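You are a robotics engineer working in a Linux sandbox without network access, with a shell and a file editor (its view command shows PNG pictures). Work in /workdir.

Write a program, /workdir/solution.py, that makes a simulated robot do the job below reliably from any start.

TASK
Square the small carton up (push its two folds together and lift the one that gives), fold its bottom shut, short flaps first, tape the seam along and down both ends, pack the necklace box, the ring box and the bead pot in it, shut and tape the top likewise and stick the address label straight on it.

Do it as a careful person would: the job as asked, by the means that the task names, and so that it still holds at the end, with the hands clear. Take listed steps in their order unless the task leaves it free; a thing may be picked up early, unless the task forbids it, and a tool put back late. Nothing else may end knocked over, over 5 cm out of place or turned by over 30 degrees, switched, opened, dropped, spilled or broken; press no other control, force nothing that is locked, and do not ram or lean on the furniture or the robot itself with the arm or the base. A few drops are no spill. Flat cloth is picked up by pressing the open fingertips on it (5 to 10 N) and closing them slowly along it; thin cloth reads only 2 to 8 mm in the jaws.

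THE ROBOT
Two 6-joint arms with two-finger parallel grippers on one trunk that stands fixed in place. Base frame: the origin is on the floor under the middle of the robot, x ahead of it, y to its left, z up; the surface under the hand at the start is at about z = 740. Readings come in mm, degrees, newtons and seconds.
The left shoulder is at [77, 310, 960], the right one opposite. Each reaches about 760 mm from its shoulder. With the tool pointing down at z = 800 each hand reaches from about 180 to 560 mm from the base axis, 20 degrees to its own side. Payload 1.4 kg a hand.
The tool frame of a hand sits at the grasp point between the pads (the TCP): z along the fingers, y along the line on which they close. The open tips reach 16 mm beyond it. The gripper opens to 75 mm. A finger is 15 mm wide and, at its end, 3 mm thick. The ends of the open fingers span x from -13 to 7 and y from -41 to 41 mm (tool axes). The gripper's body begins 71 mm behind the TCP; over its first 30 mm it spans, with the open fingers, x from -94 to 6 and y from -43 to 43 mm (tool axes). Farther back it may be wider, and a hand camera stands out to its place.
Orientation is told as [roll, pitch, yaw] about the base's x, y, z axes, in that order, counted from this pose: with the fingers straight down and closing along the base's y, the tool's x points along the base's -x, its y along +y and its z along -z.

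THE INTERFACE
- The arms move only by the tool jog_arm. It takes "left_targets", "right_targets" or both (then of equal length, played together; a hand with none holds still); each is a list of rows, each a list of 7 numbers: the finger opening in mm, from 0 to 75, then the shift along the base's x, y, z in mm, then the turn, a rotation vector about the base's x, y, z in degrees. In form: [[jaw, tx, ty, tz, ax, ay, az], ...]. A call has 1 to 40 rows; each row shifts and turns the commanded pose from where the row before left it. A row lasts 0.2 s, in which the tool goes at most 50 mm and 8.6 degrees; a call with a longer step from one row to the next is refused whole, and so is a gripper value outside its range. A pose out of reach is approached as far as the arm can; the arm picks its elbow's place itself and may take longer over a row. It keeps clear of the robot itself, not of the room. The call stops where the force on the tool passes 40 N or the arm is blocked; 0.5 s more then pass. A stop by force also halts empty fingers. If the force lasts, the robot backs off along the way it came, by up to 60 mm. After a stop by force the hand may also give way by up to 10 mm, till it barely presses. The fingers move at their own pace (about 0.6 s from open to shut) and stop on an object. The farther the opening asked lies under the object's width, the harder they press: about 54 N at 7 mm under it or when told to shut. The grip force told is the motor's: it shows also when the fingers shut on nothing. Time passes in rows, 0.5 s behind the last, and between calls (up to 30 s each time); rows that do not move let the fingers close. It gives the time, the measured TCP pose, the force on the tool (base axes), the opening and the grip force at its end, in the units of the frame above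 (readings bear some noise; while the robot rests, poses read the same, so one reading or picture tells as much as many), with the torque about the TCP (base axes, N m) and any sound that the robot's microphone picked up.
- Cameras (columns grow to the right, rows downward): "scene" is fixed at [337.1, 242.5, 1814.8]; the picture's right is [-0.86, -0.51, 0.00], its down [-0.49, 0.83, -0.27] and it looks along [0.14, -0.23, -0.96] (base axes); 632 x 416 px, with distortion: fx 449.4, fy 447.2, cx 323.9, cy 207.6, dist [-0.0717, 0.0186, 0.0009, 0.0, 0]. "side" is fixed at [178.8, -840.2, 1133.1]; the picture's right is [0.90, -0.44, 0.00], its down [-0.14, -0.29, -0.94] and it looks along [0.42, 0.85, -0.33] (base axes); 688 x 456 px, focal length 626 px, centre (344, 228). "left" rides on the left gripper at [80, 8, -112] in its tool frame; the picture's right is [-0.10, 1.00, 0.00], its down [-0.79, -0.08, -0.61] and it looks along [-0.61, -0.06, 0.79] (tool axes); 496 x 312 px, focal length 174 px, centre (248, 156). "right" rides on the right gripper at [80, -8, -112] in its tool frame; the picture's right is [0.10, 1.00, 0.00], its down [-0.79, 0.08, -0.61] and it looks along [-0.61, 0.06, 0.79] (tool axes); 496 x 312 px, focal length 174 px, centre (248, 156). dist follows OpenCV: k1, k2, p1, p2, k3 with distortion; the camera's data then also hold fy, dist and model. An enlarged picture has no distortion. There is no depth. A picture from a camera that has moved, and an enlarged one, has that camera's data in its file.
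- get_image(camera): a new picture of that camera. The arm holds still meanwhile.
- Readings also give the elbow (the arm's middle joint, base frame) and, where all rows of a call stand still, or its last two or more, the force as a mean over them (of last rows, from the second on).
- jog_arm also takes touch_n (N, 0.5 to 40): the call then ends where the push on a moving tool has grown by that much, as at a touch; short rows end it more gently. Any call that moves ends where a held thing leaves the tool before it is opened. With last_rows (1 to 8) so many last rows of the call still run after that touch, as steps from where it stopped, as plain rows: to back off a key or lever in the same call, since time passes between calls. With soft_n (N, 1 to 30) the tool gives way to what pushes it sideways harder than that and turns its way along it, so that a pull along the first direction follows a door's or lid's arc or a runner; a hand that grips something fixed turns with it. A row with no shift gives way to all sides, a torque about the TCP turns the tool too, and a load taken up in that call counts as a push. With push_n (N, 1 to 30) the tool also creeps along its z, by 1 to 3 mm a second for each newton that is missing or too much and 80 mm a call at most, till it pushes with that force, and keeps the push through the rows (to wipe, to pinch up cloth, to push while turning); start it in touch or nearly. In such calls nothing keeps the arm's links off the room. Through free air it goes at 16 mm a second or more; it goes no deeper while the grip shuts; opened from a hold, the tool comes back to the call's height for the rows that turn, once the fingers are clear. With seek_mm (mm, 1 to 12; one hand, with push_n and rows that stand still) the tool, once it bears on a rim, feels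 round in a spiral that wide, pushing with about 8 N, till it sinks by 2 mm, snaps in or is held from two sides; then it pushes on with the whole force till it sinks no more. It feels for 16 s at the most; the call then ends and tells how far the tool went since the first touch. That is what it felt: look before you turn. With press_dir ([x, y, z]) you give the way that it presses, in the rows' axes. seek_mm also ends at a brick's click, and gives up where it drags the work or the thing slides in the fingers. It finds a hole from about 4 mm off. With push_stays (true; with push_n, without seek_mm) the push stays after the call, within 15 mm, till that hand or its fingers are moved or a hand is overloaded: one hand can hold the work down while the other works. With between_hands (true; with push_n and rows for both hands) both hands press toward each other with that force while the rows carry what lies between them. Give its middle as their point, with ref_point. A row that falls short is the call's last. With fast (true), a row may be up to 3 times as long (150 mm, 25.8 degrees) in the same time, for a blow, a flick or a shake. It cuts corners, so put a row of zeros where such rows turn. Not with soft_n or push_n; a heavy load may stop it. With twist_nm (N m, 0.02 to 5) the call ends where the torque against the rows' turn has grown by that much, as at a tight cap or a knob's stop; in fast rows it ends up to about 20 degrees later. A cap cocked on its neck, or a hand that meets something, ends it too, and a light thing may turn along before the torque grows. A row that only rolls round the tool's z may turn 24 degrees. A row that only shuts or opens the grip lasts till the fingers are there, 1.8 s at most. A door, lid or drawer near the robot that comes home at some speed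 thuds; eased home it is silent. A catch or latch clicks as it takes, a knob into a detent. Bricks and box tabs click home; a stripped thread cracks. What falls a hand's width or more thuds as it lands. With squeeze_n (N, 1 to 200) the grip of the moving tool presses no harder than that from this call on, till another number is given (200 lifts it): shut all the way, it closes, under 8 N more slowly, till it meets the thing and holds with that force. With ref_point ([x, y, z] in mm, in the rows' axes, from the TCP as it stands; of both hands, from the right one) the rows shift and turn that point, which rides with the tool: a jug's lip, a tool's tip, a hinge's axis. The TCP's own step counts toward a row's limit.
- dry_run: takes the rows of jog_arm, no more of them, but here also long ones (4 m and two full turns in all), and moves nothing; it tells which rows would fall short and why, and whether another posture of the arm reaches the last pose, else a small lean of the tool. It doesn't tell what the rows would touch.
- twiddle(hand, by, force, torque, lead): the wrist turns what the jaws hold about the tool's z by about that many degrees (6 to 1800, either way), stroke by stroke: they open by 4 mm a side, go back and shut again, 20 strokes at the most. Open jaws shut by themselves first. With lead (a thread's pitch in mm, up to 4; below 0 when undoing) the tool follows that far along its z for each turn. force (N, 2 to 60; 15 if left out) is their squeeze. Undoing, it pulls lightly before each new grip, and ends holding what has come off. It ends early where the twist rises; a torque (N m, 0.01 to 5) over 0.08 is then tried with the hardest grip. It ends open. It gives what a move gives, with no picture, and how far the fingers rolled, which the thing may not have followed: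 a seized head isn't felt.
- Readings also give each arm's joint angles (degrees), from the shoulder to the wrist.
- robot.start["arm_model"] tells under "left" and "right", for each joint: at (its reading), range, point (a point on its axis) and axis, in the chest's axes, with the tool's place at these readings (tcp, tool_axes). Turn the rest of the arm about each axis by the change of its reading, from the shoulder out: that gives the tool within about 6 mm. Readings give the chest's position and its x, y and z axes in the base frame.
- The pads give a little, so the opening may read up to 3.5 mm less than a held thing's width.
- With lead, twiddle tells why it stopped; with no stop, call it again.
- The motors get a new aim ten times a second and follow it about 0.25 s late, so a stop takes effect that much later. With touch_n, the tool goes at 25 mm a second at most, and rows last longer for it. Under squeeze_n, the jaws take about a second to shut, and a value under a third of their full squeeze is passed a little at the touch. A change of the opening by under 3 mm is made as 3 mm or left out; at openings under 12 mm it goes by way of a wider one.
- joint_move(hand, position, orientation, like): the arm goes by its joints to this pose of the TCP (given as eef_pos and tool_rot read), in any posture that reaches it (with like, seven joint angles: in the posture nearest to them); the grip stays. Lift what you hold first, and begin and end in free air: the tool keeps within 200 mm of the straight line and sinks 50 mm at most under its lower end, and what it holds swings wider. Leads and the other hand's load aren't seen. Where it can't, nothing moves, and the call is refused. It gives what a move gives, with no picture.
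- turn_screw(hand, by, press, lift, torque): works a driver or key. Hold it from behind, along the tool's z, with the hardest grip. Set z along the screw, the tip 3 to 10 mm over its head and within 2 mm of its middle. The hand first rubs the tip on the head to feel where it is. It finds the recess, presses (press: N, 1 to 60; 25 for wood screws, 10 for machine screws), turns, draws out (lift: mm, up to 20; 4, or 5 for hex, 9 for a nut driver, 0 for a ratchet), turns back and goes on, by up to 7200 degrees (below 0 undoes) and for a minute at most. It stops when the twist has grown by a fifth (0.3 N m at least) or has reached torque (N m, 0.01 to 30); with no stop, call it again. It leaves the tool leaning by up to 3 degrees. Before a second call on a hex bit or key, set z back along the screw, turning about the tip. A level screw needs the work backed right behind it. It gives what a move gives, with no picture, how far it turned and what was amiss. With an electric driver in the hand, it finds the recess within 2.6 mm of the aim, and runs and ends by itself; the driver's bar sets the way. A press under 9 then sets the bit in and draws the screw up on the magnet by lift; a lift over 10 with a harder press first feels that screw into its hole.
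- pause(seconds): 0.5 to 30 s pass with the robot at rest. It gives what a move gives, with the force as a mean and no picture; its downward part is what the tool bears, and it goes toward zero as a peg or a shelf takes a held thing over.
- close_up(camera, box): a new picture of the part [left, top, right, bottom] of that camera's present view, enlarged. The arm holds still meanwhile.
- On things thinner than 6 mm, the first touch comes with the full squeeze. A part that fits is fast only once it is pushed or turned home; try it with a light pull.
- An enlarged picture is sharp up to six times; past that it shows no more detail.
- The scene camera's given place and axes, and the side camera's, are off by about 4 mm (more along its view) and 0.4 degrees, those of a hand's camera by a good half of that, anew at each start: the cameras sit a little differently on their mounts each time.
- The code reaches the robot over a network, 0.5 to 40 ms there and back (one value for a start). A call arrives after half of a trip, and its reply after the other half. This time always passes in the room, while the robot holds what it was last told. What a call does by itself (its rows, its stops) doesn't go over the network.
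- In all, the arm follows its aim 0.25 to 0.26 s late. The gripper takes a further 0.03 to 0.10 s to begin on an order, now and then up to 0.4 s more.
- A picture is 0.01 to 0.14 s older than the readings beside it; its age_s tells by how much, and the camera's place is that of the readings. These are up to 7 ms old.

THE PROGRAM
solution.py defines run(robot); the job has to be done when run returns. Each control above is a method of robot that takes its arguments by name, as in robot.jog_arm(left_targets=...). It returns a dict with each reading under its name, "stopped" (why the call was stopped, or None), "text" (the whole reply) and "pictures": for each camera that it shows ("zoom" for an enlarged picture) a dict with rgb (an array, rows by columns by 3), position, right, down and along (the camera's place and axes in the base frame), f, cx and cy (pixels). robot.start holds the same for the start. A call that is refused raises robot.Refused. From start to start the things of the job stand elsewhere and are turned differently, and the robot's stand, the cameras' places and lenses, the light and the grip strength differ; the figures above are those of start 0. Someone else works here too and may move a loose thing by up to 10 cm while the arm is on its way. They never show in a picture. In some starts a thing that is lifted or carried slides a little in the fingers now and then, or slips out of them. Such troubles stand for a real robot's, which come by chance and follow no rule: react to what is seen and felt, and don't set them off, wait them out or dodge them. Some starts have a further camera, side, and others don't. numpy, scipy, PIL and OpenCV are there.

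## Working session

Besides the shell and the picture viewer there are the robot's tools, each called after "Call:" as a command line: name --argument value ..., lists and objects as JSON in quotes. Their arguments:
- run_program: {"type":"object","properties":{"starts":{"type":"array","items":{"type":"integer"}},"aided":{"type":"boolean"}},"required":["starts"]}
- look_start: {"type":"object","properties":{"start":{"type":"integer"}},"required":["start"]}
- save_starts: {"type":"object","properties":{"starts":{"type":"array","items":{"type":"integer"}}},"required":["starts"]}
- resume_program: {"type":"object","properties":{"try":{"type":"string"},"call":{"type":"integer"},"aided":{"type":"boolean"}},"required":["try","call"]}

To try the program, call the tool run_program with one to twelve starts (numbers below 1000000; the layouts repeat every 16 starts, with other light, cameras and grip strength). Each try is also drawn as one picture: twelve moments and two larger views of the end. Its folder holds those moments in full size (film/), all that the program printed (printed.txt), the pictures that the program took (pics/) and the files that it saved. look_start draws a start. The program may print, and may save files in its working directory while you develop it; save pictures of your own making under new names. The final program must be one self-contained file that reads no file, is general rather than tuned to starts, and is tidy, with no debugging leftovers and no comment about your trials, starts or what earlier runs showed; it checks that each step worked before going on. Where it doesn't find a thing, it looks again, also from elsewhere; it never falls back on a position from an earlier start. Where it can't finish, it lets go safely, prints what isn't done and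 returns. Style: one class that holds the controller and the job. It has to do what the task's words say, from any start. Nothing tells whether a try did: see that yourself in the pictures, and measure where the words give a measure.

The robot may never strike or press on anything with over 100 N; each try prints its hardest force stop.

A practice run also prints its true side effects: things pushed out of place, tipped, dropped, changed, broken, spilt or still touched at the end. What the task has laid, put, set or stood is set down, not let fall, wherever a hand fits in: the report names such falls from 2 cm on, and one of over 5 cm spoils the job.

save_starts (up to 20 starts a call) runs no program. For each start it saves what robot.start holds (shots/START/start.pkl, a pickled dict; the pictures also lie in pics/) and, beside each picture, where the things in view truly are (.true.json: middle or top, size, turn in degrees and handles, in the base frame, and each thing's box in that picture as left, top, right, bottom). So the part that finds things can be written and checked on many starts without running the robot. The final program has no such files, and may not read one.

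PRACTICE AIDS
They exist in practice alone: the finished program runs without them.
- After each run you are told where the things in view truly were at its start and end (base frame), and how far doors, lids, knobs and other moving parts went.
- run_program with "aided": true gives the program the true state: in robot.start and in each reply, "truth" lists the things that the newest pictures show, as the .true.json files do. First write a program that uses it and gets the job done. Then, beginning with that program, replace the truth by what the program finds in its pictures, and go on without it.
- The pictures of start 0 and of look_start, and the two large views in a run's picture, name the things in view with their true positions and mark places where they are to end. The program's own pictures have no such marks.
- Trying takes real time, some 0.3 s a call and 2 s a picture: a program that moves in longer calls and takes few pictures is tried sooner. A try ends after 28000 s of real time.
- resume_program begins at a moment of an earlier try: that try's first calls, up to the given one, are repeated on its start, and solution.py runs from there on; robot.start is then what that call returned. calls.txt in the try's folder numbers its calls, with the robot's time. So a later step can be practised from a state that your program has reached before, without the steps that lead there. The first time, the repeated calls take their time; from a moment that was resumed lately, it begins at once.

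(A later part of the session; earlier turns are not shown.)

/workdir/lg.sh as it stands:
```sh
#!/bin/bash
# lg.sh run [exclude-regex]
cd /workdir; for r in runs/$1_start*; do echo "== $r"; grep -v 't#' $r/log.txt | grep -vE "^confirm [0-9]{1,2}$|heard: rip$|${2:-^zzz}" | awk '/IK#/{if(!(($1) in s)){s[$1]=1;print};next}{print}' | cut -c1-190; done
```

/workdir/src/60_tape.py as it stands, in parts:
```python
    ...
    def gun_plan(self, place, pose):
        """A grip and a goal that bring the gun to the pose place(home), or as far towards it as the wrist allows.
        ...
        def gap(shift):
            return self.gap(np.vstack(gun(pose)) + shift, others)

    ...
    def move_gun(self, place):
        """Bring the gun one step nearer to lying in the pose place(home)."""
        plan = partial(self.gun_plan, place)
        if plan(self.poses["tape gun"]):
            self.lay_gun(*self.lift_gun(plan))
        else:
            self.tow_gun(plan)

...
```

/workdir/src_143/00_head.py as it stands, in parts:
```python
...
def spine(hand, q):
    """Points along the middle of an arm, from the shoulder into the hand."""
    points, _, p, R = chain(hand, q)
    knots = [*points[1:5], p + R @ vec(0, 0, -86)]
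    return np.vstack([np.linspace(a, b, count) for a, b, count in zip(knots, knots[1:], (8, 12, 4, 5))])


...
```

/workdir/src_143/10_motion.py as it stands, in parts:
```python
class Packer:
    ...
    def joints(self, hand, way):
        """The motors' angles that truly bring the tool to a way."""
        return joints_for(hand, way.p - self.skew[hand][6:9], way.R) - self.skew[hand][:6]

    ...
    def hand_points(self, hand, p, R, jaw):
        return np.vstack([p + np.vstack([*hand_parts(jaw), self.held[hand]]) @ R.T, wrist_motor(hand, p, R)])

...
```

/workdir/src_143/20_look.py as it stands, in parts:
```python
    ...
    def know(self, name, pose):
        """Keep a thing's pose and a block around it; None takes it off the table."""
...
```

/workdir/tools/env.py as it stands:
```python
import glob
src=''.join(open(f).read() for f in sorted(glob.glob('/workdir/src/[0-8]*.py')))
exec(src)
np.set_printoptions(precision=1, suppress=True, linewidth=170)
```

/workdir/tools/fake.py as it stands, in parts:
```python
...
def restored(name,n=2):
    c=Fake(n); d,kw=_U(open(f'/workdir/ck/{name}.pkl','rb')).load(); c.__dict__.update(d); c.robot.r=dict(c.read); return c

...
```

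Call:
resume_program --try "137_start87" --call 183 --aided true

```text
start 87: the program ran to its end; ended at 663 s after 112 calls; force stops 0; side effects: none; picture: runs/150_start87/film.png
truly, at the start (base frame, mm): small carton middle [447.0, -38.0, 742.0], turned 1.0 degrees; necklace box middle [479.0, 248.0, 753.0], turned 75.0 degrees; small carton inside top [447.0, -83.0, 813.0], turned 1.0 degrees; ring box middle [379.0, 146.0, 758.0], turned -175.0 degrees; bead pot middle [358.0, 219.0, 767.0], turned -178.0 degrees; address label middle [604.0, 238.0, 815.0], turned -122.0 degrees; small carton left bottom flap middle [418.0, -121.0, 748.0], turned to 0.0 degrees (shut 90.0, open 0.0); small carton left wall middle [416.0, -39.0, 748.0], turned to 2.0 degrees (shut 90.0, open 0.0); small carton front bottom flap middle [448.0, -124.0, 742.0], turned to 0.0 degrees (shut 90.0, open 0.0); small carton left top flap middle [415.0, 44.0, 748.0], turned to 0.0 degrees (shut 90.0, open 0.0); small carton front top flap middle [445.0, 48.0, 742.0], turned to 0.0 degrees (shut 90.0, open 0.0); small carton back bottom flap middle [588.0, -122.0, 751.0], turned to 0.0 degrees (shut 90.0, open 0.0); small carton back wall middle [586.0, -36.0, 751.0], turned to 178.0 degrees (shut 90.0, open 0.0); small carton back top flap middle [585.0, 51.0, 751.0], turned to 0.0 degrees (shut 90.0, open 0.0); small carton right top flap middle [615.0, 47.0, 744.0], turned to -0.0 degrees (shut 90.0, open 0.0); label feeder middle [636.0, 217.0, 777.0], turned -122.0 degrees
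truly, at the end (base frame, mm): small carton middle [383.0, -153.0, 861.0], turned -39.0 degrees; necklace box middle [479.0, 248.0, 753.0], turned 75.0 degrees; small carton inside top [428.0, -97.0, 906.0], turned -39.0 degrees; ring box middle [379.0, 146.0, 758.0], turned -175.0 degrees; bead pot middle [358.0, 219.0, 767.0], turned -178.0 degrees; address label middle [604.0, 238.0, 815.0], turned -122.0 degrees; small carton front bottom flap middle [398.0, -135.0, 939.0], turned to 40.9 degrees (shut 90.0, open 0.0)
truly, parts that move: small carton left bottom flap turns from 90 (shut) to 0 (open) degrees: 0 at the start, 0 to 135.5 on the way, 87 at the end; small carton left wall turns from 90 (shut) to 0 (open) degrees: 2 at the start, 2 to 135 on the way, 88.8 at the end; small carton front bottom flap turns from 90 (shut) to 0 (open) degrees: 0 at the start, -0.6 to 83.1 on the way, 40.9 at the end; small carton left top flap turns from 90 (shut) to 0 (open) degrees: 0 at the start, 0 to 0 on the way, 0 at the end; small carton front top flap turns from 90 (shut) to 0 (open) degrees: 0 at the start, 0 to 2.4 on the way, 0.3 at the end; small carton back bottom flap turns from 90 (shut) to 0 (open) degrees: 0 at the start, -22.1 to 83.3 on the way, 33.5 at the end; small carton back wall turns from 90 (shut) to 0 (open) degrees: 178 at the start, 45 to 178 on the way, 91.2 at the end; small carton back top flap turns from 90 (shut) to 0 (open) degrees: 0 at the start, -0.1 to 0.8 on the way, 0.8 at the end
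trouble: dropped
trouble: the tape gun has been moved
trouble: the tape gun has been moved
Not done: turn the fallen tape gun back, and all that follows it.
```

```bash
cd /workdir; ./lg.sh 150; grep 'in hand' runs/150*/log.txt
```

```text
== runs/150_start87
==== DROP 0.5
seen tape gun [ 503.  -555.8   30.3    0.     0. ] 0.04
seen tape gun [ 503.  -555.6   30.2    0.     0. ] 0.04
TROUBLE #195 dropped ['drop:2166']
   m#201 0.04 [ 441 -109  -36    0   -2   85   85   38   38    0]  wall 88.8 bot 87 86 41 34 top None 0 0 1
STEP #202 457s find the tape gun
   gun None {'centre': [643.0, -363.0, 767.0], 'yaw': -121.0, 'tilt': 176}
   m#204 0.03 [ 441 -108  -36    0   -2   85   85   38   38    0]  wall 88.8 bot 87 86 41 34 top None 0 0 1
STEP #205 457s turn the fallen tape gun back
   gun [ 645.7 -356.8 -121.2  180.    -5. ] {'centre': [643.0, -363.0, 767.0], 'yaw': -121.0, 'tilt': 176}
tow [ 645.7 -356.8 -121.2  180.    -5. ] [ 430.  -430.  -121.2  180.    -5. ]
   m#211 0.04 [ 441 -109  -36    0   -2   85   85   38   38    0]  wall 88.8 bot 87 86 41 34 top 0 0 0 1
moved tape gun [ 538.3 -370.4 -103.9  180.    -5. ] 0.27
STEP #212 476s turn the fallen tape gun back
   gun [ 538.3 -370.4 -103.9  180.    -5. ] {'centre': [539.0, -378.0, 767.0], 'yaw': -104.0, 'tilt': 176}
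seen tape gun [ 539.  -376.  -103.7  180.    -5. ] 0.17
seen tape gun [ 539.6 -378.6 -103.3  180.    -5. ] 0.21
   m#230 0.03 [432 -91 -38   0  -2  85  85  38  38   0]  wall 88.8 bot 87 86 41 34 top 0 0 0 1
moved tape gun [ 637.7 -444.4 -162.6  -90.   -20. ] 0.15
STEP #231 520s turn the fallen tape gun back
   gun [ 637.7 -444.4 -162.6  -90.   -20. ] {'centre': [556.0, -465.0, 791.0], 'yaw': -144.0, 'tilt': 90}
tow [ 637.7 -444.4 -162.6  -90.   -20. ] [ 430.  -430.  -162.6  -90.   -20. ]
   m#237 0.03 [431 -90 -38   0  -3  85  85  38  38   0]  wall 88.8 bot 87 86 41 34 top 0 0 0 1
moved tape gun [ 642.3 -454.3 -178.   -90.   -20. ] 0.18
STEP #238 537s turn the fallen tape gun back
   gun [ 642.3 -454.3 -178.   -90.   -20. ] {'centre': [640.0, -463.0, 789.0], 'yaw': -179.0, 'tilt': 90}
tow [ 642.3 -454.3 -178.   -90.   -20. ] [ 430. -430. -178.  -90.  -20.]
   m#244 0.03 [432 -90 -38   0  -2  85  85  38  38   0]  wall 88.8 bot 87 86 41 34 top 0 0 0 1
moved tape gun [ 651.2 -453.1 -178.9  -90.   -20. ] 0.19
STEP #245 553s turn the fallen tape gun back
   gun [ 651.2 -453.1 -178.9  -90.   -20. ] {'centre': [649.0, -462.0, 789.0], 'yaw': -179.0, 'tilt': 90}
tow [ 651.2 -453.1 -178.9  -90.   -20. ] [ 430.  -430.  -178.9  -90.   -20. ]
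   m#251 0.04 [431 -90 -38   0  -3  85  85  38  38   0]  wall 88.8 bot 87 86 41 34 top 0 0 0 1
moved tape gun [ 661.9 -449.9 -178.2  -90.   -20. ] 0.18
STEP #252 570s turn the fallen tape gun back
   gun [ 661.9 -449.9 -178.2  -90.   -20. ] {'centre': [660.0, -459.0, 789.0], 'yaw': -179.0, 'tilt': 90}
tow [ 661.9 -449.9 -178.2  -90.   -20. ] [ 430.  -430.  -178.2  -90.   -20. ]
   m#258 0.03 [432 -90 -38   0  -3  85  85  38  38   0]  wall 88.8 bot 87 86 41 34 top 0 0 0 1
moved tape gun [ 681.9 -455.3 -184.1  -90.   -20. ] 0.18
STEP #259 588s turn the fallen tape gun back
   gun [ 681.9 -455.3 -184.1  -90.   -20. ] {'centre': [679.0, -464.0, 789.0], 'yaw': 175.0, 'tilt': 90}
tow [ 681.9 -455.3 -184.1  -90.   -20. ] [ 430.  -390.  -184.1  -90.   -20. ]
   m#265 0.03 [432 -90 -38   0  -2  85  85  38  38   0]  wall 88.8 bot 87 86 41 34 top 0 0 0 1
STEP #266 606s turn the fallen tape gun back
   gun [ 430.  -390.  -184.1  -90.   -20. ] {'centre': [691.0, -463.0, 789.0], 'yaw': 175.0, 'tilt': 90}
seen tape gun [ 491.6 -180.9 -281.3    0.     0. ] 1.0
   IK#269 right [ 521.9 -396.6  896. ] [-10.9  70.4  12.9  95.9  92.2  -5.2] -7.9
   IK#270 right [ 511.9 -424.9  916.7] [-14.7  64.1  20.5  93.   92.   -5.1] -5.0
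TROUBLE #271 the tape gun has been moved ['move_gun:1712', 'lift_gun:1620', 'pick:1028', 'way:1617']
   m#276 0.03 [432 -90 -38   0  -2  85  85  38  38   0]  wall 88.8 bot 87 86 41 34 top 0 0 0 1
STEP #277 625s turn the fallen tape gun back
   gun [ 696.  -454.5 -185.1  -90.   -20. ] {'centre': [693.0, -463.0, 789.0], 'yaw': 174.0, 'tilt': 90}
tow [ 696.  -454.5 -185.1  -90.   -20. ] [ 430.  -390.  -185.1  -90.   -20. ]
   m#283 0.03 [432 -90 -39   0  -1  85  85  38  38   0]  wall 88.8 bot 87 86 41 34 top 0 0 0 1
STEP #284 644s turn the fallen tape gun back
   gun [ 430.  -390.  -185.1  -90.   -20. ] {'centre': [715.0, -470.0, 789.0], 'yaw': 171.0, 'tilt': 90}
seen tape gun [ 423.6 -408.4 -180.2    0.     0. ] 1.0
   IK#287 right [ 521.7 -398.2  896. ] [-11.2  70.5  12.9  95.9  92.2  -4.5] -7.9
   IK#288 right [ 511.4 -426.2  916.6] [-14.9  64.1  20.5  93.   92.   -4.5] -5.0
TROUBLE #289 the tape gun has been moved ['move_gun:1712', 'lift_gun:1620', 'pick:1028', 'way:1617']
   m#294 0.03 [432 -90 -38   0  -3  85  85  38  38   0]  wall 88.8 bot 87 86 41 34 top 0 0 0 1
STEP #295 662s turn the fallen tape gun back
   gun [ 718.3 -460.4 -188.9  -90.   -20. ] {'centre': [715.0, -470.0, 789.0], 'yaw': 171.0, 'tilt': 90}
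END cpu 33.76
      t#in hand [ 2.5  3.2 -2.2 -0.1  0.6  1. ] 0.07
```

```bash
cd /workdir; ls runs/150_start87/film runs/150_start87/pics | tr '\n' ' '; sed -n '212,231p' runs/150_start87/calls.txt | tr '\n' ';'; cat > dev/h5.py <<'E'
exec(open('/workdir/tools/fake.py').read())
c=restored('150_87_212',7); c.robot.thick=22; c.know('tape gun',(539.6,-378.6,-103.3,180,-5))
mv=Packer.move
def move(s,left=None,right=None,**k):
    ws=[right] if isinstance(right,Way) else right or []
    if ws: print([f.name for f in traceback.extract_stack()][-4:-1],len(ws),ws[-1].p,[ (round(s.gap(s.hand_points('right',*w[:3]),['carton'])),round(s.gap(spine('right',s.joints('right',w)),['carton']))) for w in ws])
    return mv(s,left,right,**k)
Packer.move=move
print(c.gun_plan(c.ready_place,c.poses['tape gun'])); c.move_gun(c.ready_place)
E
python3 dev/h5.py
```

```text
runs/150_start87/film: 00_0s.png 01_27s.png 02_62s.png 03_87s.png 04_115s.png 05_149s.png 06_203s.png 07_262s.png 08_335s.png 09_418s.png 10_552s.png 11_663s.png  runs/150_start87/pics: 222_zoom.json 222_zoom.png 224_right.json 224_right.png 228_right.json 228_right.png 241_zoom.json 241_zoom.png 242_zoom.json 242_zoom.png 243_zoom.json 243_zoom.png 244_zoom.json 244_zoom.png 245_zoom.json 245_zoom.png 252_zoom.json 252_zoom.png 253_zoom.json 253_zoom.png 255_right.json 255_right.png 259_right.json 259_right.png 266_right.json 266_right.png 272_zoom.json 272_zoom.png 273_zoom.json 273_zoom.png 280_zoom.json 280_zoom.png 281_zoom.json 281_zoom.png 288_zoom.json 288_zoom.png 289_zoom.json 289_zoom.png 295_zoom.json 295_zoom.png 296_zoom.json 296_zoom.png 303_zoom.json 303_zoom.png 304_zoom.json 304_zoom.png 310_zoom.json 310_zoom.png 311_zoom.json 311_zoom.png 313_right.json 313_right.png 317_zoom.json 317_zoom.png 322_zoom.json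 322_zoom.png 323_zoom.json 323_zoom.png 329_zoom.json 329_zoom.png 330_zoom.json 330_zoom.png 332_right.json 332_right.png 336_zoom.json 336_zoom.png 341_zoom.json 341_zoom.png 342_zoom.json 342_zoom.png 212 476.3 s close_up;213 481.0 s jog_arm;214 481.0 s get_image;215 484.5 s jog_arm;216 485.4 s jog_arm;217 486.3 s jog_arm;218 486.3 s get_image;219 490.2 s jog_arm;220 494.1 s jog_arm;221 495.4 s jog_arm;222 496.9 s jog_arm;223 500.3 s jog_arm;224 500.3 s get_image;225 501.4 s jog_arm;226 503.4 s jog_arm;227 504.7 s jog_arm;228 506.0 s jog_arm;229 519.5 s jog_arm;230 519.5 s close_up;231 519.8 s close_up;((array([-232.,    0.,   30.]), array([[ 0.9,  0. , -0.3],
       [-0.3, -0. , -0.9],
       [-0. ,  1. , -0. ]])), array([ 550. , -480. , -163.3,  270. ,   -8. ]))
['travel', 'go', 'move'] 9 [ 581.6 -296.4  830.4] [(100, 100), (100, 100), (100, 100), (100, 100), (100, 100), (100, 100), (92, 100), (63, 100), (30, 100)]
['pick', 'go', 'move'] 1 [ 581.6 -296.4  815.4] [(39, 100)]
['settle', 'go', 'move'] 1 [ 581.6 -296.4  800.4] [(39, 100)]
['pick', 'go', 'move'] 1 [ 581.6 -296.4  760.4] [(39, 86)]
['pick', 'go', 'move'] 1 [ 581.6 -296.4  760.4] [(51, 86)]
['pick', 'go', 'move'] 1 [ 581.6 -296.4  760.4] [(51, 86)]
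['lift_gun', 'go', 'move'] 1 [ 581.6 -296.4  790.4] [(51, 100)]
['travel', 'go', 'move'] 14 [ 638.3 -453.5  833.2] [(55, 100), (57, 96), (60, 90), (50, 83), (40, 76), (32, 69), (28, 63), (28, 57), (31, 54), (37, 52), (46, 52), (56, 54), (64, 57), (75, 62)]
['lay_gun', 'go', 'move'] 1 [ 638.3 -453.5  813.2] [(75, 62)]
['lay_gun', 'go', 'move'] 1 [ 638.3 -453.5  803.2] [(75, 62)]
['let_go', 'go', 'move'] 1 [ 638.3 -453.5  803.2] [(75, 62)]
['lay_gun', 'go', 'move'] 1 [ 602.6 -405.3  806.1] [(15, 18)]
```

```bash
cd /workdir && wc -l src/*.py && cat src/60_tape.py
```

```text
   216 src/00_head.py
   104 src/05_sight.py
   166 src/06_things.py
   248 src/10_motion.py
   273 src/20_look.py
   118 src/30_goods.py
   144 src/40_square.py
   229 src/50_carton.py
    79 src/55_pack.py
   231 src/60_tape.py
   114 src/70_label.py
   113 src/80_job.py
   117 src/90_dev.py
  2152 total
    # ---------------------------------------------------------------- the tape gun
    # A grip is the tool's pose in the gun's frame.

    @staticmethod
    def gun_grip(slant, side, along, roll=0):
        """A grip from above across the handle; if the gun is rolled off its plate, the fingers keep behind that."""
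        return vec(along - 22, 0, 30) if roll else vec(along, 9, 30), turn(X, -roll) @ axes(vec(sin(slant), cos(slant), 0), side * X)

    @staticmethod
    def gun_way(grip, roller, G, push=NONE, weight=4.7, jaw=0.0):
        """The way that brings the gun's frame to a pose, bears its weight and pushes with the roller."""
        p = roller + G @ grip[0]
        torque = np.cross(roller - p, push) + np.cross(roller + G @ vec(-130, 0, 45) - p, weight * Z)
        return Way(p, G @ grip[1], jaw, push + weight * Z, torque / 1000)

    def gun_ease(self, grip, pose):
        """How easily the gun is taken up or laid down with a grip."""
        way = self.gun_way(grip, *gun_frame(pose), jaw=55)
        if self.hand_points("right", *way[:3])[:, 2].min() < TABLE:
            return -1
        return self.ease("right", [way._replace(p=way.p + by) for by in (NONE, 70 * Z, -60 * way.R[:, 2])], self.others("tape gun"))

    def gun_ready(self, pose, need=4):
        """Whether the gun would lie out of the carton's way, and so that it can be taken up for taping."""
        return not pose[3] and pose[1] < -482 - 7 * need and self.gun_ease(self.gun_grip(*TAPING_GRIP), pose) > need

    def ready_place(self, home):
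        """Such a pose that is near the gun's own place."""
        changes = sorted(map(np.array, product((0, -25, -50, 25), range(-175, 51, 25), range(-90, 91, 5), (0,), (0,))), key=norm)
        return next((home + change for change in changes if self.gun_ready(home + change, 9)), home)

    def hold_gun(self, grip):
        self.grip = grip
        self.held["right"] = (np.vstack([part[::1 + len(part) // 20] for part in GUN[2:5]]) - grip[0]) @ grip[1]

    def lift_gun(self, plan):
        """Grip the gun and lift it; plan(pose) gives the grip and where it is to go, or None. Gives its pose and that goal."""
        def way(pose):
            if not (planned := plan(pose)):
                raise Trouble("the tape gun has been moved")
            return self.gun_way(planned[0], *gun_frame(pose), weight=0, jaw=55), planned[1]

        goal = self.pick("right", "tape gun", way)
        pose = self.taken["right"][1]
        self.gun_home = pose.copy() if self.gun_home is None else self.gun_home
        (roller, G), (p, R) = gun_frame(pose), self.pose("right")
        lean = nearest(heading((R[:, 1] @ G)[1:]), 0, 90)           # the handle settles flat between the pads
        self.hold_gun(((p - roller) @ G, turn(X, -lean) @ G.T @ R))
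        self.go("right", self.gun_way(self.grip, *gun_frame(pose, 30)), speed=60)
        return pose, goal

    def follow_gun(self):
        """See with the hand's camera whether the gun has slid in the fingers, and go on with the grip as it is now."""
        view, (p, R) = self.look("right"), self.pose("right")

        def slid(change):
            return self.grip[0] + change[:3], turn(change[3:]) @ self.grip[1]

        def shape(change):
            place, T = slid(change)
            return [p + (part - place) @ T @ R.T for part in GUN]

        change = np.zeros(6)
        for blurs in (10, 7, 4), (4, 2, 1):
            sight = view, gun_colour(view), view.free & (silhouette(view, shape(change)) > 0)
            change, _, misfit = fit([sight], shape, change, (10, 6, 2, 1, 1, 6), blurs, shades=KINDS["tape gun"].shades)
        log('      t#in hand', change, misfit)
        change[2:5] = 0
        if misfit < 0.1 and norm(shape(change)[2] - shape(0 * change)[2]).max() > 8:
            self.hold_gun(slid(change)); log('SLID', change, misfit)

    def carry_gun(self, *poses):
        """Carry the heavy gun close over the table through some poses, unless something is in the way."""
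        poses = np.array(poses)
        poses[:, 2] = nearest(poses[:, 2], 140 if self.grip[1][0, 0] > 0 else -40)       # the turn that the wrist can make
        line = [pose for a, b in zip(poses, poses[1:]) for pose in np.linspace(a, b, int(norm((b - a) / (40, 40, 8, 8, 8))) + 2)[1:]]
        *via, goal = [self.gun_way(self.grip, *gun_frame(pose, 30)) for pose in line or poses]
        self.travel("right", goal, via=via)

    def lay_gun(self, *poses):
        """Carry the gun through some poses and let go of it in the last one."""
        pose = poses[-1]
        self.carry_gun(*poses)
        self.follow_gun()
        self.go("right", self.gun_way(self.grip, *gun_frame(pose, 10)), speed=60)
        self.go("right", self.gun_way(self.grip, *gun_frame(pose), weight=1), speed=25, rest=1)
        self.let_go("right", 55)
        self.know("tape gun", (*pose[:3], *min(KINDS["tape gun"].rests, key=lambda rest: abs(nearest(rest[0] - pose[3], 0)))))
        self.go("right", self.shifted("right", -60 * self.way["right"].R[:, 2]), speed=80)

    def gun_plan(self, place, pose):
        """A grip and a goal that bring the gun to the pose place(home), or as far towards it as the wrist allows.

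        One that has fallen is first rolled back, a quarter turn at a time."""
        if pose[3]:
            places = sorted(grid((430, 490, 550), (-480, -540, -600), pose[2] + np.arange(-160, 181, 20)), key=lambda at: norm(at - pose[:3]))
            goals = [vec(*at, *end) for end in RIGHTING[pose[3]] for at in places if self.vacant("tape gun", (*at, *end), 50)]
        else:
            goal = place(pose if self.gun_home is None else self.gun_home)
            goals = [goal + vec(0, 0, short, 0, 0) for short in sorted(range(-160, 181, 20), key=abs)]
        for need in 7, 2:
            grips = [grip for grip in (self.gun_grip(*style, pose[3]) for style in GUN_GRIPS) if self.gun_ease(grip, pose) > need]
            for goal, grip in product(goals, grips):
                if self.gun_ease(grip, goal) > need:
                    return grip, goal
        return None

    def tow_gun(self, plan):
        """Press the fingertips on the gun's roll and drag it to where there is a plan for it."""
        pose, others = self.poses["tape gun"], self.others("tape gun")
        top = vec(*gun(pose)[4].mean(axis=0)[:2], np.vstack(gun(pose))[:, 2].max())

        def gap(shift):
            return self.gap(np.vstack(gun(pose)) + shift, others)

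        places = sorted(grid(range(350, 591, 40), range(-630, -269, 40), (0,)), key=lambda place: norm(place[:2] - GUN_ROUTE[0][:2]))
        for shift in (place - vec(*pose[:2], 0) for place in places):
            goal = pose + vec(*shift, 0, 0)
            if self.vacant("tape gun", goal, 40) and min(map(gap, np.linspace(NONE, shift))) > min(gap(NONE) - 1, 20) and plan(goal):
                break
        else:
            raise Trouble("the tape gun is out of reach")
        log('tow', pose, goal)
        R = self.reaching("right", [top, top + Z * 50, top + shift], grasp_axes(unit((vec(60, -300, 0) - top) * vec(1, 1, 0)), -8))
        self.travel("right", touch(top + Z * 50, R))
        self.go("right", [touch(top + Z * 10, R), touch(top, R, 0, -6 * Z)], speed=40, rest=1)
        self.go("right", [touch(top + by, R, 0, 3.5 * unit(shift + 1e-3) - 6 * Z) for by in (NONE, shift)], speed=60, rest=1)
        self.know("tape gun", goal)
        self.go("right", [touch(top + shift, R, 0, -6 * Z), touch(top + shift, R), touch(top + shift + Z * 50, R)], speed=60)

    def move_gun(self, place):
        """Bring the gun one step nearer to lying in the pose place(home)."""
        plan = partial(self.gun_plan, place)
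        if plan(self.poses["tape gun"]):
            self.lay_gun(*self.lift_gun(plan))
        else:
            self.tow_gun(plan)

    def tape_seam(self):
        """Lay the tape up the right end, along the seam and down the left end, while the left hand holds the carton."""
        middle, seam, across = self.rim(), *self.frame()[1:]
        aside = 0.0

        def roller(along, up, pitch, push=0.0, down=0.0):
            G = np.column_stack([seam * cos(pitch) - Z * sin(pitch), across, seam * sin(pitch) + Z * cos(pitch)])
            return self.gun_way(self.grip, middle + seam * along + across * aside + Z * up, G, seam * push - Z * down)

        def run(*step, left=None, speed=40):
            """Move the gun; gives where the roller has got to, and steers it back to the seam."""
            nonlocal aside
            self.follow_gun()
            self.move(left, roller(*step), speed=speed, rest=1)
            p, R = self.pose("right")
            along, off, up = (p - R @ self.grip[1].T @ self.grip[0] - middle) @ np.column_stack([seam, across, Z])
            aside = np.clip(aside - 0.4 * off, -10, 10); self.note_tape(f'{vec(*step)} {aside:.1f}', vec(along, off, up))
            return along, up

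        def hold(up, jaw, down=0.0, brace=0.0, off=0.0, lean=0.0):
            R = turn(seam, -lean) @ axes(seam * sin(41) - Z * cos(41), -seam)
            return touch(middle + seam * 10 + across * off + Z * up, R, jaw, seam * brace - Z * down)

        def beside(up, down=0.0, brace=0.0):
            R = turn(seam, -44) @ turn(across, -28) @ turn(Z, -21) @ axes(-Z, -seam)
            return touch(middle - seam * 28 + across * 52 + Z * up, R, 0, seam * brace - Z * down)

        self.travel("left", hold(85, 75, off=11, lean=14))
        route = [self.lift_gun(lambda pose: self.gun_ready(pose, 1) and (self.gun_grip(*TAPING_GRIP), None))[0], *GUN_ROUTE]
        self.carry_gun(*route, vec(*(middle + seam * 207)[:2], heading(seam) + 270, 0, 90))
        self.follow_gun()
        self.approach(hold(85, 75, off=11, lean=14), roller(155, -46, 92))
        self.go("left", [hold(59, 75, off=11, lean=14), hold(59, 75, lean=14), hold(46, 75),      # one finger outside each flap
                         hold(20, 75, 6), hold(12, 50, 8), hold(0, 40, 15)], speed=50, rest=2)
        run(135, -46, 92)
        run(122, -46, 92)
        run(115.5, -46, 92, speed=25)
        run(115.5, -46, 92, -5, left=hold(0, 40, 15, 2))
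        wall = run(115.5, -18, 90, -5, -1)[0]
        for up, push in ((-11, 3.5), (-5, 3), *((up, 2.5) for up in range(0, 33, 4))):
            reached = run(wall, up, 88, -push, -1, left=hold(0, 40, 15, 0.4 * push))[0]
            if reached < wall - 16:
                break
        aside = 0.0
        run(min(reached, wall - 20), 12, 88, -1, 4, left=hold(0, 40, 15, 1))
        run(60, 12, 88, -1, 8)
        self.go("left", [hold(0, 40), hold(30, 40), beside(30)], speed=100)
        self.go("left", [beside(5), beside(0, 14)], speed=40, rest=1)
        for along, pitch in ((30, 79), (0, 70), (-30, 59), (-55, 50)):
            run(along, 12, pitch, -1, 9)
        reached, top = run(-74, 12, 36, -1, 7)
        for along in range(-82, -140, -5):
            reached, up = run(along, 12, 36, -1, 6 if reached > -92 else 4.5)
            if up < top - 9:
                break
        aside = 0.0
        run(-115.5, -12, 36, 1.5, 1)
        run(-115.5, -14, 36, 6.5, 1, left=beside(0, 14, -2.5))
        run(-115.5, -29, 38, 6.5, 1)
        run(-115.5, -44, 42, 6.5, 1)
        run(-115.5, -44, 55, 5, 1)
        run(-115.5, -44, 55, left=beside(0, 14))
        run(-145, -44, 55)
        self.go("left", [beside(0), beside(40)], speed=100)
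        self.expect(left=90, right=90, near=90, far=90)
        self.park("left")
        self.carry_gun(route[-1])
        self.lay_gun(*route[::-1])

    def tape(self):
        """Tape the seam that is up, and look whether the tape lies along all of it and down both ends."""
        self.tape_seam()
        self.park("right")
        self.measure()
        middle, seam, across = self.rim(), *self.frame()[1:]

        def taped(view, line):
            """Tape is redder than the card beside it, or brighter where it shines."""
            sheet = line[:, None] + across * vec(-56, -48, -8, 0, 8, 48, 56)[:, None]
            red, light = (np.median(tone[:, 2:5], axis=1) - np.median(tone[:, (0, 1, 5, 6)], axis=1)
                          for tone in (sample(view, view.red, sheet), sample(view, view.light, sheet)))
            log('tape', ((red + 0.25 * np.maximum(light, 0)) * 100).round().astype(int))
            return (red + 0.25 * np.maximum(light, 0) < 0.03).sum() < 2

        whole = taped(self.overview(middle, 330), middle + seam * np.arange(-96, 97, 8)[:, None])
        for hand, side in SIDE.items():
            edge = middle - side * seam * 104
            view = self.look_at(hand, edge - Z * 30, 200, lambda way: 3 * side * (way.p + way.R @ LENS) @ seam, heights=(15, 25, 35, 45))
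            whole &= taped(view, edge - Z * np.arange(9, 31, 3)[:, None])
            self.park(hand)
        if not whole:
            raise Trouble("the tape doesn't cover the seam and both ends")
        self.seams += 1
```

```bash
cd /workdir && cat src/06_things.py && cat src/80_job.py
```

```text
# -------------------------------------------------------------------- the things
# A thing's pose begins with x, y and yaw; its shape is a list of convex parts.

def placed(parts, x, y, yaw):
    return [part @ turn(Z, yaw).T + vec(x, y, TABLE) for part in parts]


def disc(x, y, radius, heights):
    return np.array([vec(x, y, z) + radius * level(a) for a in range(0, 360, 15) for z in heights])


def rigid(*parts):
    return lambda pose: placed(parts, *pose[:3])


def tipping(axis, *parts):
    """The shape of a thing that may have fallen over about an axis; its pose ends with the angle of that."""
    def shape(pose):
        tipped = [part @ turn(axis, pose[3]).T for part in parts]
        block = around(np.vstack(tipped), 0)
        return placed([part - block.p + Z * block.half for part in tipped], *pose[:3])

    return shape


def size_of(name, pose):
    return np.ptp(np.vstack(KINDS[name].shape((0, 0, 0, *pose[3:]))), axis=0)


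def period_of(name, pose):
    return 180 if name in GOODS and pose[3] else KINDS[name].period


def panel(x0, z0, x1, z1, half):
    return np.vstack([grid((x,), (-half, half), (z - 1.7, z + 1.7)) for x, z in ((x0, z0), (x1, z1))])


def carton(pose):
    """The opened carton: the middle of its walls (x, y, yaw of the seam), its tilt about the seam, how far its walls
    are off square, and how far its flaps are folded in: the upper ones (left, right, near, far), all lower ones."""
    x, y, yaw, tilt, skewed, *upper, lower = pose
    parts = []
    for out, (half, reach, hinge), angle in zip((-X, X, -Y, Y), ((72, 101.7, 47),) * 2 + ((102, 71.7, 50.5),) * 2, upper):
        along = np.cross(Z, out) * half
        for knots in ([(0, -hinge), (0, hinge)], *([(0, end * hinge), (70 * sin(a), end * (hinge + 70 * cos(a)))]
                                                   for end, a in ((1, angle), (-1, lower)))):
            parts.append(np.array([out * (reach - inward) + Z * z for inward, z in knots])[:, None]
                         + grid((-1, 1), (-1.7, 1.7), (-1.2, 1.2)) @ np.array([along, out, Z]))
    form = turn(X, -tilt) @ np.array([[1, -sin(skewed), 0], [0, cos(skewed), 0], [0, 0, 1]])
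    parts = np.reshape(parts, (12, 16, 3)) @ form.T
    return placed(parts - Z * parts[..., 2].min(), x, y, yaw)


def carton_edges(view, pose):
    """The pixels at which a view shows the edges of the standing carton's walls and flaps."""
    sheets = []
    for (wall, upper, lower), angle in zip(np.reshape(carton(pose), (4, 3, 2, 2, 4, 3)).mean(axis=4), pose[5:9]):
        foot = wall[0] if pose[9] else lower[1]
        sheets += [((wall[1, 0], *foot, wall[1, 1]), False), ((upper[0, 0], *upper[1], upper[0, 1]), bool(angle > 25))]
    canvas = np.zeros(view.light.shape, np.uint8)
    for points, closed in sorted(sheets, key=lambda sheet: np.mean(sheet[0], axis=0)[2]):
        outline = np.round((project(view, np.array(points)) - 0.5) * 16).astype(np.int32)
        cv2.fillConvexPoly(canvas, outline, 0, cv2.LINE_8, 4)
        cv2.polylines(canvas, [outline], closed, 1, 3, cv2.LINE_8, 4)
    return canvas > 0


def drum(x, z, radius, ys):
    return disc(x, z, radius, ys)[:, [0, 2, 1]]


# The tape gun's frame lies in the roller: x forward, y along the roller, z up as it is used.
# Its parts from one side to the other: the hub, the loose tape, the roller, the handle, the roll, the hub again and the steel plate.
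GUN = (drum(-103.5, 57.3, 37.7, (-27.5,)), np.vstack([grid((x,), (-24, 24), (z,)) for x, z in ((-55, 81), (-12, -6))]),
       drum(0, 0, 13, (-25, 25)), grid((-293, -164), (-15, 15), (19, 41)), drum(-103.5, 57.3, 54.5, (-27, 24)), drum(-103.5, 57.3, 37.7, (24.5,)),
       np.vstack([grid((x,), (26, 29), zs) for x, zs in ((-183, (20, 70)), (-90, (14, 70)), (8, (-10, 5)))]))


def gun_frame(pose, up=0.0):
    """The frame of the gun that is up above the table; its pose ends with its roll and its pitch, both 0 if it lies on its plate."""
    G = turn(Z, pose[2]) @ turn(Y, pose[4]) @ turn(X, pose[3] - 90)
    return vec(*pose[:2] - G[:2] @ vec(-142, 0, 52), TABLE + up - (np.vstack(GUN) @ G[2]).min()), G


def gun(pose):
    roller, G = gun_frame(pose)
    return [roller + part @ G.T for part in GUN]


def ramp(values, low, high):
    return np.clip((values - low) / (high - low), 0, 1)


def table_colour(view):
    return (np.hypot(view.red, view.yellow) < 0.075) & (np.abs(view.light) < 0.45)


def card_colour(view):
    return ramp(view.yellow, 0.11, 0.18) * ramp(view.red, 0.1, 0.16) * ramp(view.red, 1.0, 0.8)


def label_colour(view):
    white = ramp(view.light, 0.1, 0.22).astype(np.float32)
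    return cv2.morphologyEx(white, cv2.MORPH_CLOSE, cv2.getStructuringElement(cv2.MORPH_ELLIPSE, (7, 7)))


def gun_colour(view):
    """The gun's handle and hub are red, and its tape is brown."""
    return np.maximum(ramp(view.red - np.maximum(view.yellow, 0), 0.2, 0.3), 0.4 * ramp(np.minimum(view.red, view.yellow + 0.05), 0.17, 0.27))


def pot_colour(view):
    """The pot's lid is pale, and the beads in it are pink."""
    pink = view.red - view.yellow
    return (1 - card_colour(view)) * np.maximum.reduce([
        ramp(view.light, 0.25, 0.35), ramp(pink, 0.035, 0.065) * ramp(view.light, -0.8, -0.6), ramp(pink, -0.02, 0.03) * ramp(view.red, 0.1, 0.16)])


# For each thing: its shape, how much a pixel looks like it, after how many degrees it looks the same again,
# the ends of its pose in all the ways that it may rest, and the shades of its parts.
# The flat carton's pose is the middle of the wall that lies on the table, heading for the fold that has to come up.
Kind = namedtuple("Kind", "shape colour period rests shades", defaults=([()], None))
KINDS = {
    "tape gun": Kind(gun, gun_colour, 360, [(0, 0), (180, -5), (90, -6), (-90, -20)], (1, 0.4, 0.4, 1, 0.4, 1, 0)),
    "flat carton": Kind(rigid(panel(-97.5, 1.7, 99, 1.7, 121), panel(99, 1.7, 237, 6.5, 116.5), panel(-97, 5.5, 41, 10.5, 116.5),
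                              panel(41, 11, 237.5, 11, 121), panel(-100, 3, 240, 9, 50)), card_colour, 180),
    "carton": Kind(carton, card_colour, 180),
    "feeder": Kind(rigid(grid((-60, 60), (-60, 60), (0, 73))),
                   lambda view: np.maximum(ramp(view.light, -0.45, -0.65), 0.8 * label_colour(view)), 90),
    "label": Kind(rigid(grid((-45, 45), (-30, 30), (75,))), label_colour, 180),
    "necklace box": Kind(tipping(X, grid((-70, 70), (-22, 22), (0, 26))),
                         lambda view: ramp(view.yellow - view.red, 0.1, 0.18) * ramp(view.yellow, 0.14, 0.22), 180, [(0,), (90,)]),
    "ring box": Kind(tipping(Y, grid((-25, 25), (-25, 25), (0, 36))),
                     lambda view: np.maximum(ramp(view.yellow, -0.06, -0.14) * ramp(view.light, -0.2, -0.4),
                                             ramp(view.light, -0.7, -0.9)), 90, [(0,), (90,)]),
    "bead pot": Kind(tipping(Y, disc(0, 0, 24, (50, 55)), disc(0, 0, 22, (0, 36))), pot_colour, 15, [(0,), (90,)]),
}
# Grips on the gun's handle: the hand's slant, its camera's side (1: towards the roll) and the place along the gun.
TAPING_GRIP = 17, 1, -192
GUN_GRIPS = (25, -1, -208), TAPING_GRIP, (38, -1, -202), (10, -1, -222), (0, 1, -196), (-20, 1, -210)
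GUN_ROUTE = vec(440, -440, 90, 0, 22), vec(440, -440, 180, 0, 22)        # its poses while it is turned round for taping
# For each roll of a fallen gun, the rolls and pitches from which it settles a quarter turn nearer to lying on its plate.
RIGHTING = {180: ((270, -8), (262, -8)), 90: ((20, 0), (30, 0), (40, 0)), -90: ((-20, 0), (-30, 0), (-40, 0))}
LABEL_ROOM = grid((-48, 48), (-33, 33), (45, 80))   # what the hands have to keep out of at the label on its feeder
LABEL_HEIGHT = TABLE + 75
FIXED = ("feeder", "label", "tape gun")
# How each of the goods goes into the carton: its place along and across the seam, the side of the hand's camera,
# the hand's tilt and lean, and how deep and how far off its middle it is gripped.
Stow = namedtuple("Stow", "along across side tilt lean depth offset")
GOODS = {"necklace box": Stow(-10, 30, -1, 3, 10, 12, 0), "ring box": Stow(39, -26, 1, 10, -5, 13, 14),
         "bead pot": Stow(-21, -26, -1, 10, -5, 14, 0)}
# The table, the part of it where the instructions stand, and the robot's stand.
ROOM = [Block(vec(1000, 0, 0), np.eye(3), vec(780, 2000, TABLE)), Block(vec(1020, -200, TABLE), np.eye(3), vec(300, 450, 280)),
        Block(vec(0, 0, 460), np.eye(3), vec(110, 400, 480))]
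# The upper flaps in the order of folding: where the carton's pose holds their angle, and from which angle on they count as folded.
FLAPS = {"right": (6, 46), "left": (5, 46), "far": (8, 26), "near": (7, 26)}
# Where the carton stands (x, y, the yaw of its seam) to have its bottom and its top folded, to be taped, and to be rolled over.
FOLDING = vec(465, -175, -54), vec(484, -192, -56)
TAPING = vec(442, -104, -37)
LYING = vec(480, -160, -65)        # where it is best stood up from
ROLLING = vec(432, -192, -54), vec(425, -212, -54), vec(430, -235, -54)
WORK = np.vstack([disc(*place[:2], share * radius, (TABLE + 8,))                  # the part of the table that all this takes
                  for place, radius in ((TAPING, 175), (FOLDING[1], 130), (ROLLING[1], 150)) for share in (0.3, 0.55, 0.8, 1)])
HANDOVER = np.vstack([disc(385, 45, radius, (TABLE + 8,)) for radius in (20, 50, 80, 105)])         # the part that both hands reach



    # ---------------------------------------------------------------- the job

    def stands_at(self, place):
        off = self.poses["carton"][:3] - place
        share = 1.5 if any(place is folding for folding in FOLDING) else 1
        return norm(off[:2]) < 13 * share and abs(off[2]) < 5 * share

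    def next_step(self):
        """What the state of the work asks for next, and the method that does it; None when all is done."""
        if not self.surveyed:
            return "find all things", self.survey
        for name in (*GOODS, "tape gun"):
            if name not in self.poses and name not in self.packed:
                return f"find the {name}", partial(self.recover, name)
        if self.poses["tape gun"][3]:
            return "turn the fallen tape gun back", partial(self.move_gun, self.ready_place)
        if self.seams < 2 and not self.gun_ready(self.poses["tape gun"]):
            return "lay the tape gun ready", partial(self.move_gun, self.ready_place)
        if "carton" not in self.poses:
            return "square the carton up", self.square_up
        (tilt, skewed, lower), flaps = self.poses["carton"][[3, 4, 9]].round(), self.unfolded()
        end, folding = ("top", FOLDING[1]) if self.seams else ("bottom", FOLDING[0])
        waiting = [name for name in GOODS if name not in self.packed]
        if not lower and self.in_the_way(WORK):
            return "put the goods aside", partial(self.clear_away, WORK)
        if tilt and skewed > 28:
            return "square the carton up", self.reopen
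        if tilt or not (self.seams or len(flaps) < 4 or self.stands_at(folding)):
            return f"stand the carton with its {end} up", self.stand
        if self.seams == 2:
            off = self.poses["tape gun"] - self.gun_home
            if not self.labelled:
                return "stick the label on", self.stick_label
            if norm(off[:2]) > 25 or abs(nearest(off[2], 0)) > 15:
                return "put the tape gun back", partial(self.move_gun, lambda home: home)
            return None
        if self.seams and not lower:
            place, what, action = self.rolling, "roll the carton over", self.roll_over
        elif self.seams and waiting:
            place, what, action = folding, f"pack the {waiting[0]}", partial(self.pack, waiting[0])
        elif flaps:
            fold = self.fold_short if flaps[0] in SIDE else self.fold_long
            place, what, action = folding, f"fold the {end}'s {flaps[0]} flap", partial(fold, flaps[0])
        else:
            place, what, action = TAPING, f"tape the {end}", self.tape
        return (what, action) if self.stands_at(place) else (f"slide the carton to where it can {what}", partial(self.slide, place))

    def review(self):
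        """Park the hands and look where the loose things are now."""
        self.park(*sorted(SIDE, key=lambda hand: -self.way[hand].p[2]))
        if "carton" in self.poses:
            self.measure()
        view = self.overview()
        for name in (*GOODS, "tape gun"):
            for within in (0, 150) if name in self.poses else ():
                pose, misfit = self.locate(name, [view], self.poses[name], within, turns=None if name in GOODS else 45)
                if misfit < 0.35:
                    if norm((pose - self.poses[name])[:2]) > 8:
                        self.know(name, pose); log('moved', name, pose, misfit)
                    break

    def back_off(self):
        """After a failure: draw the hands back from what they touch, and put down what they still carry."""
        for hand in SIDE:
            self.go(hand, self.shifted(hand), rest=8)
            if self.strayed(hand):
                self.go(hand, self.shifted(hand, self.pose(hand)[0] - self.way[hand].p), speed=80)
            if not len(self.held[hand]) or hand in self.taken and self.width(hand) < 12:
                self.let_go(hand, min(max(self.way[hand].jaw, self.width(hand) + 20), 75))
            for step in [-self.way[hand].R[:, 2] * 50] * (hand not in self.taken) + [Z * 30] * 7:
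                way = self.shifted(hand, step)
                if self.gap(self.hand_points(hand, *self.way[hand][:3]), self.things) < 15 and self.ease(hand, [way]) > 2:
                    self.go(hand, way, speed=80)
        for hand, (name, pose, way) in list(self.taken.items()):
            if name == "tape gun":
                self.lay_gun(pose)
            else:
                self.set_down(hand, name, pose, way)

    def attempt(self, action):
        """Do something; gives whether it went without trouble."""
        try:
            action()
            return True
        except (Trouble, self.robot.Refused) as trouble:
            print(f"trouble: {trouble}")
            return False

    def insist(self, action, remedy=lambda: None):
        """Try something up to three times, with a remedy after each failure; gives whether it worked."""
        for _ in range(3):
            if self.attempt(action):
                return True
            self.attempt(remedy)
        return False

    def work(self):
        """Do step after step and look at the result of each; one that fails is begun anew, up to four times."""
        tries, failures = Counter(), Counter()
        while step := self.next_step():
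            what, action = step
            tries[what] += 1
            if tries[what] > 10 or failures[what] > 4:
                break
            self.former = self.poses.get("carton")
            if not self.attempt(action):
                failures[what] += 1
                self.insist(self.back_off)
            if self.surveyed and not self.insist(self.review, self.back_off):
                break
        self.attempt(partial(self.park, *SIDE))
        print(f"Not done: {what}, and all that follows it." if step else "The carton is packed, taped and labelled.")
```

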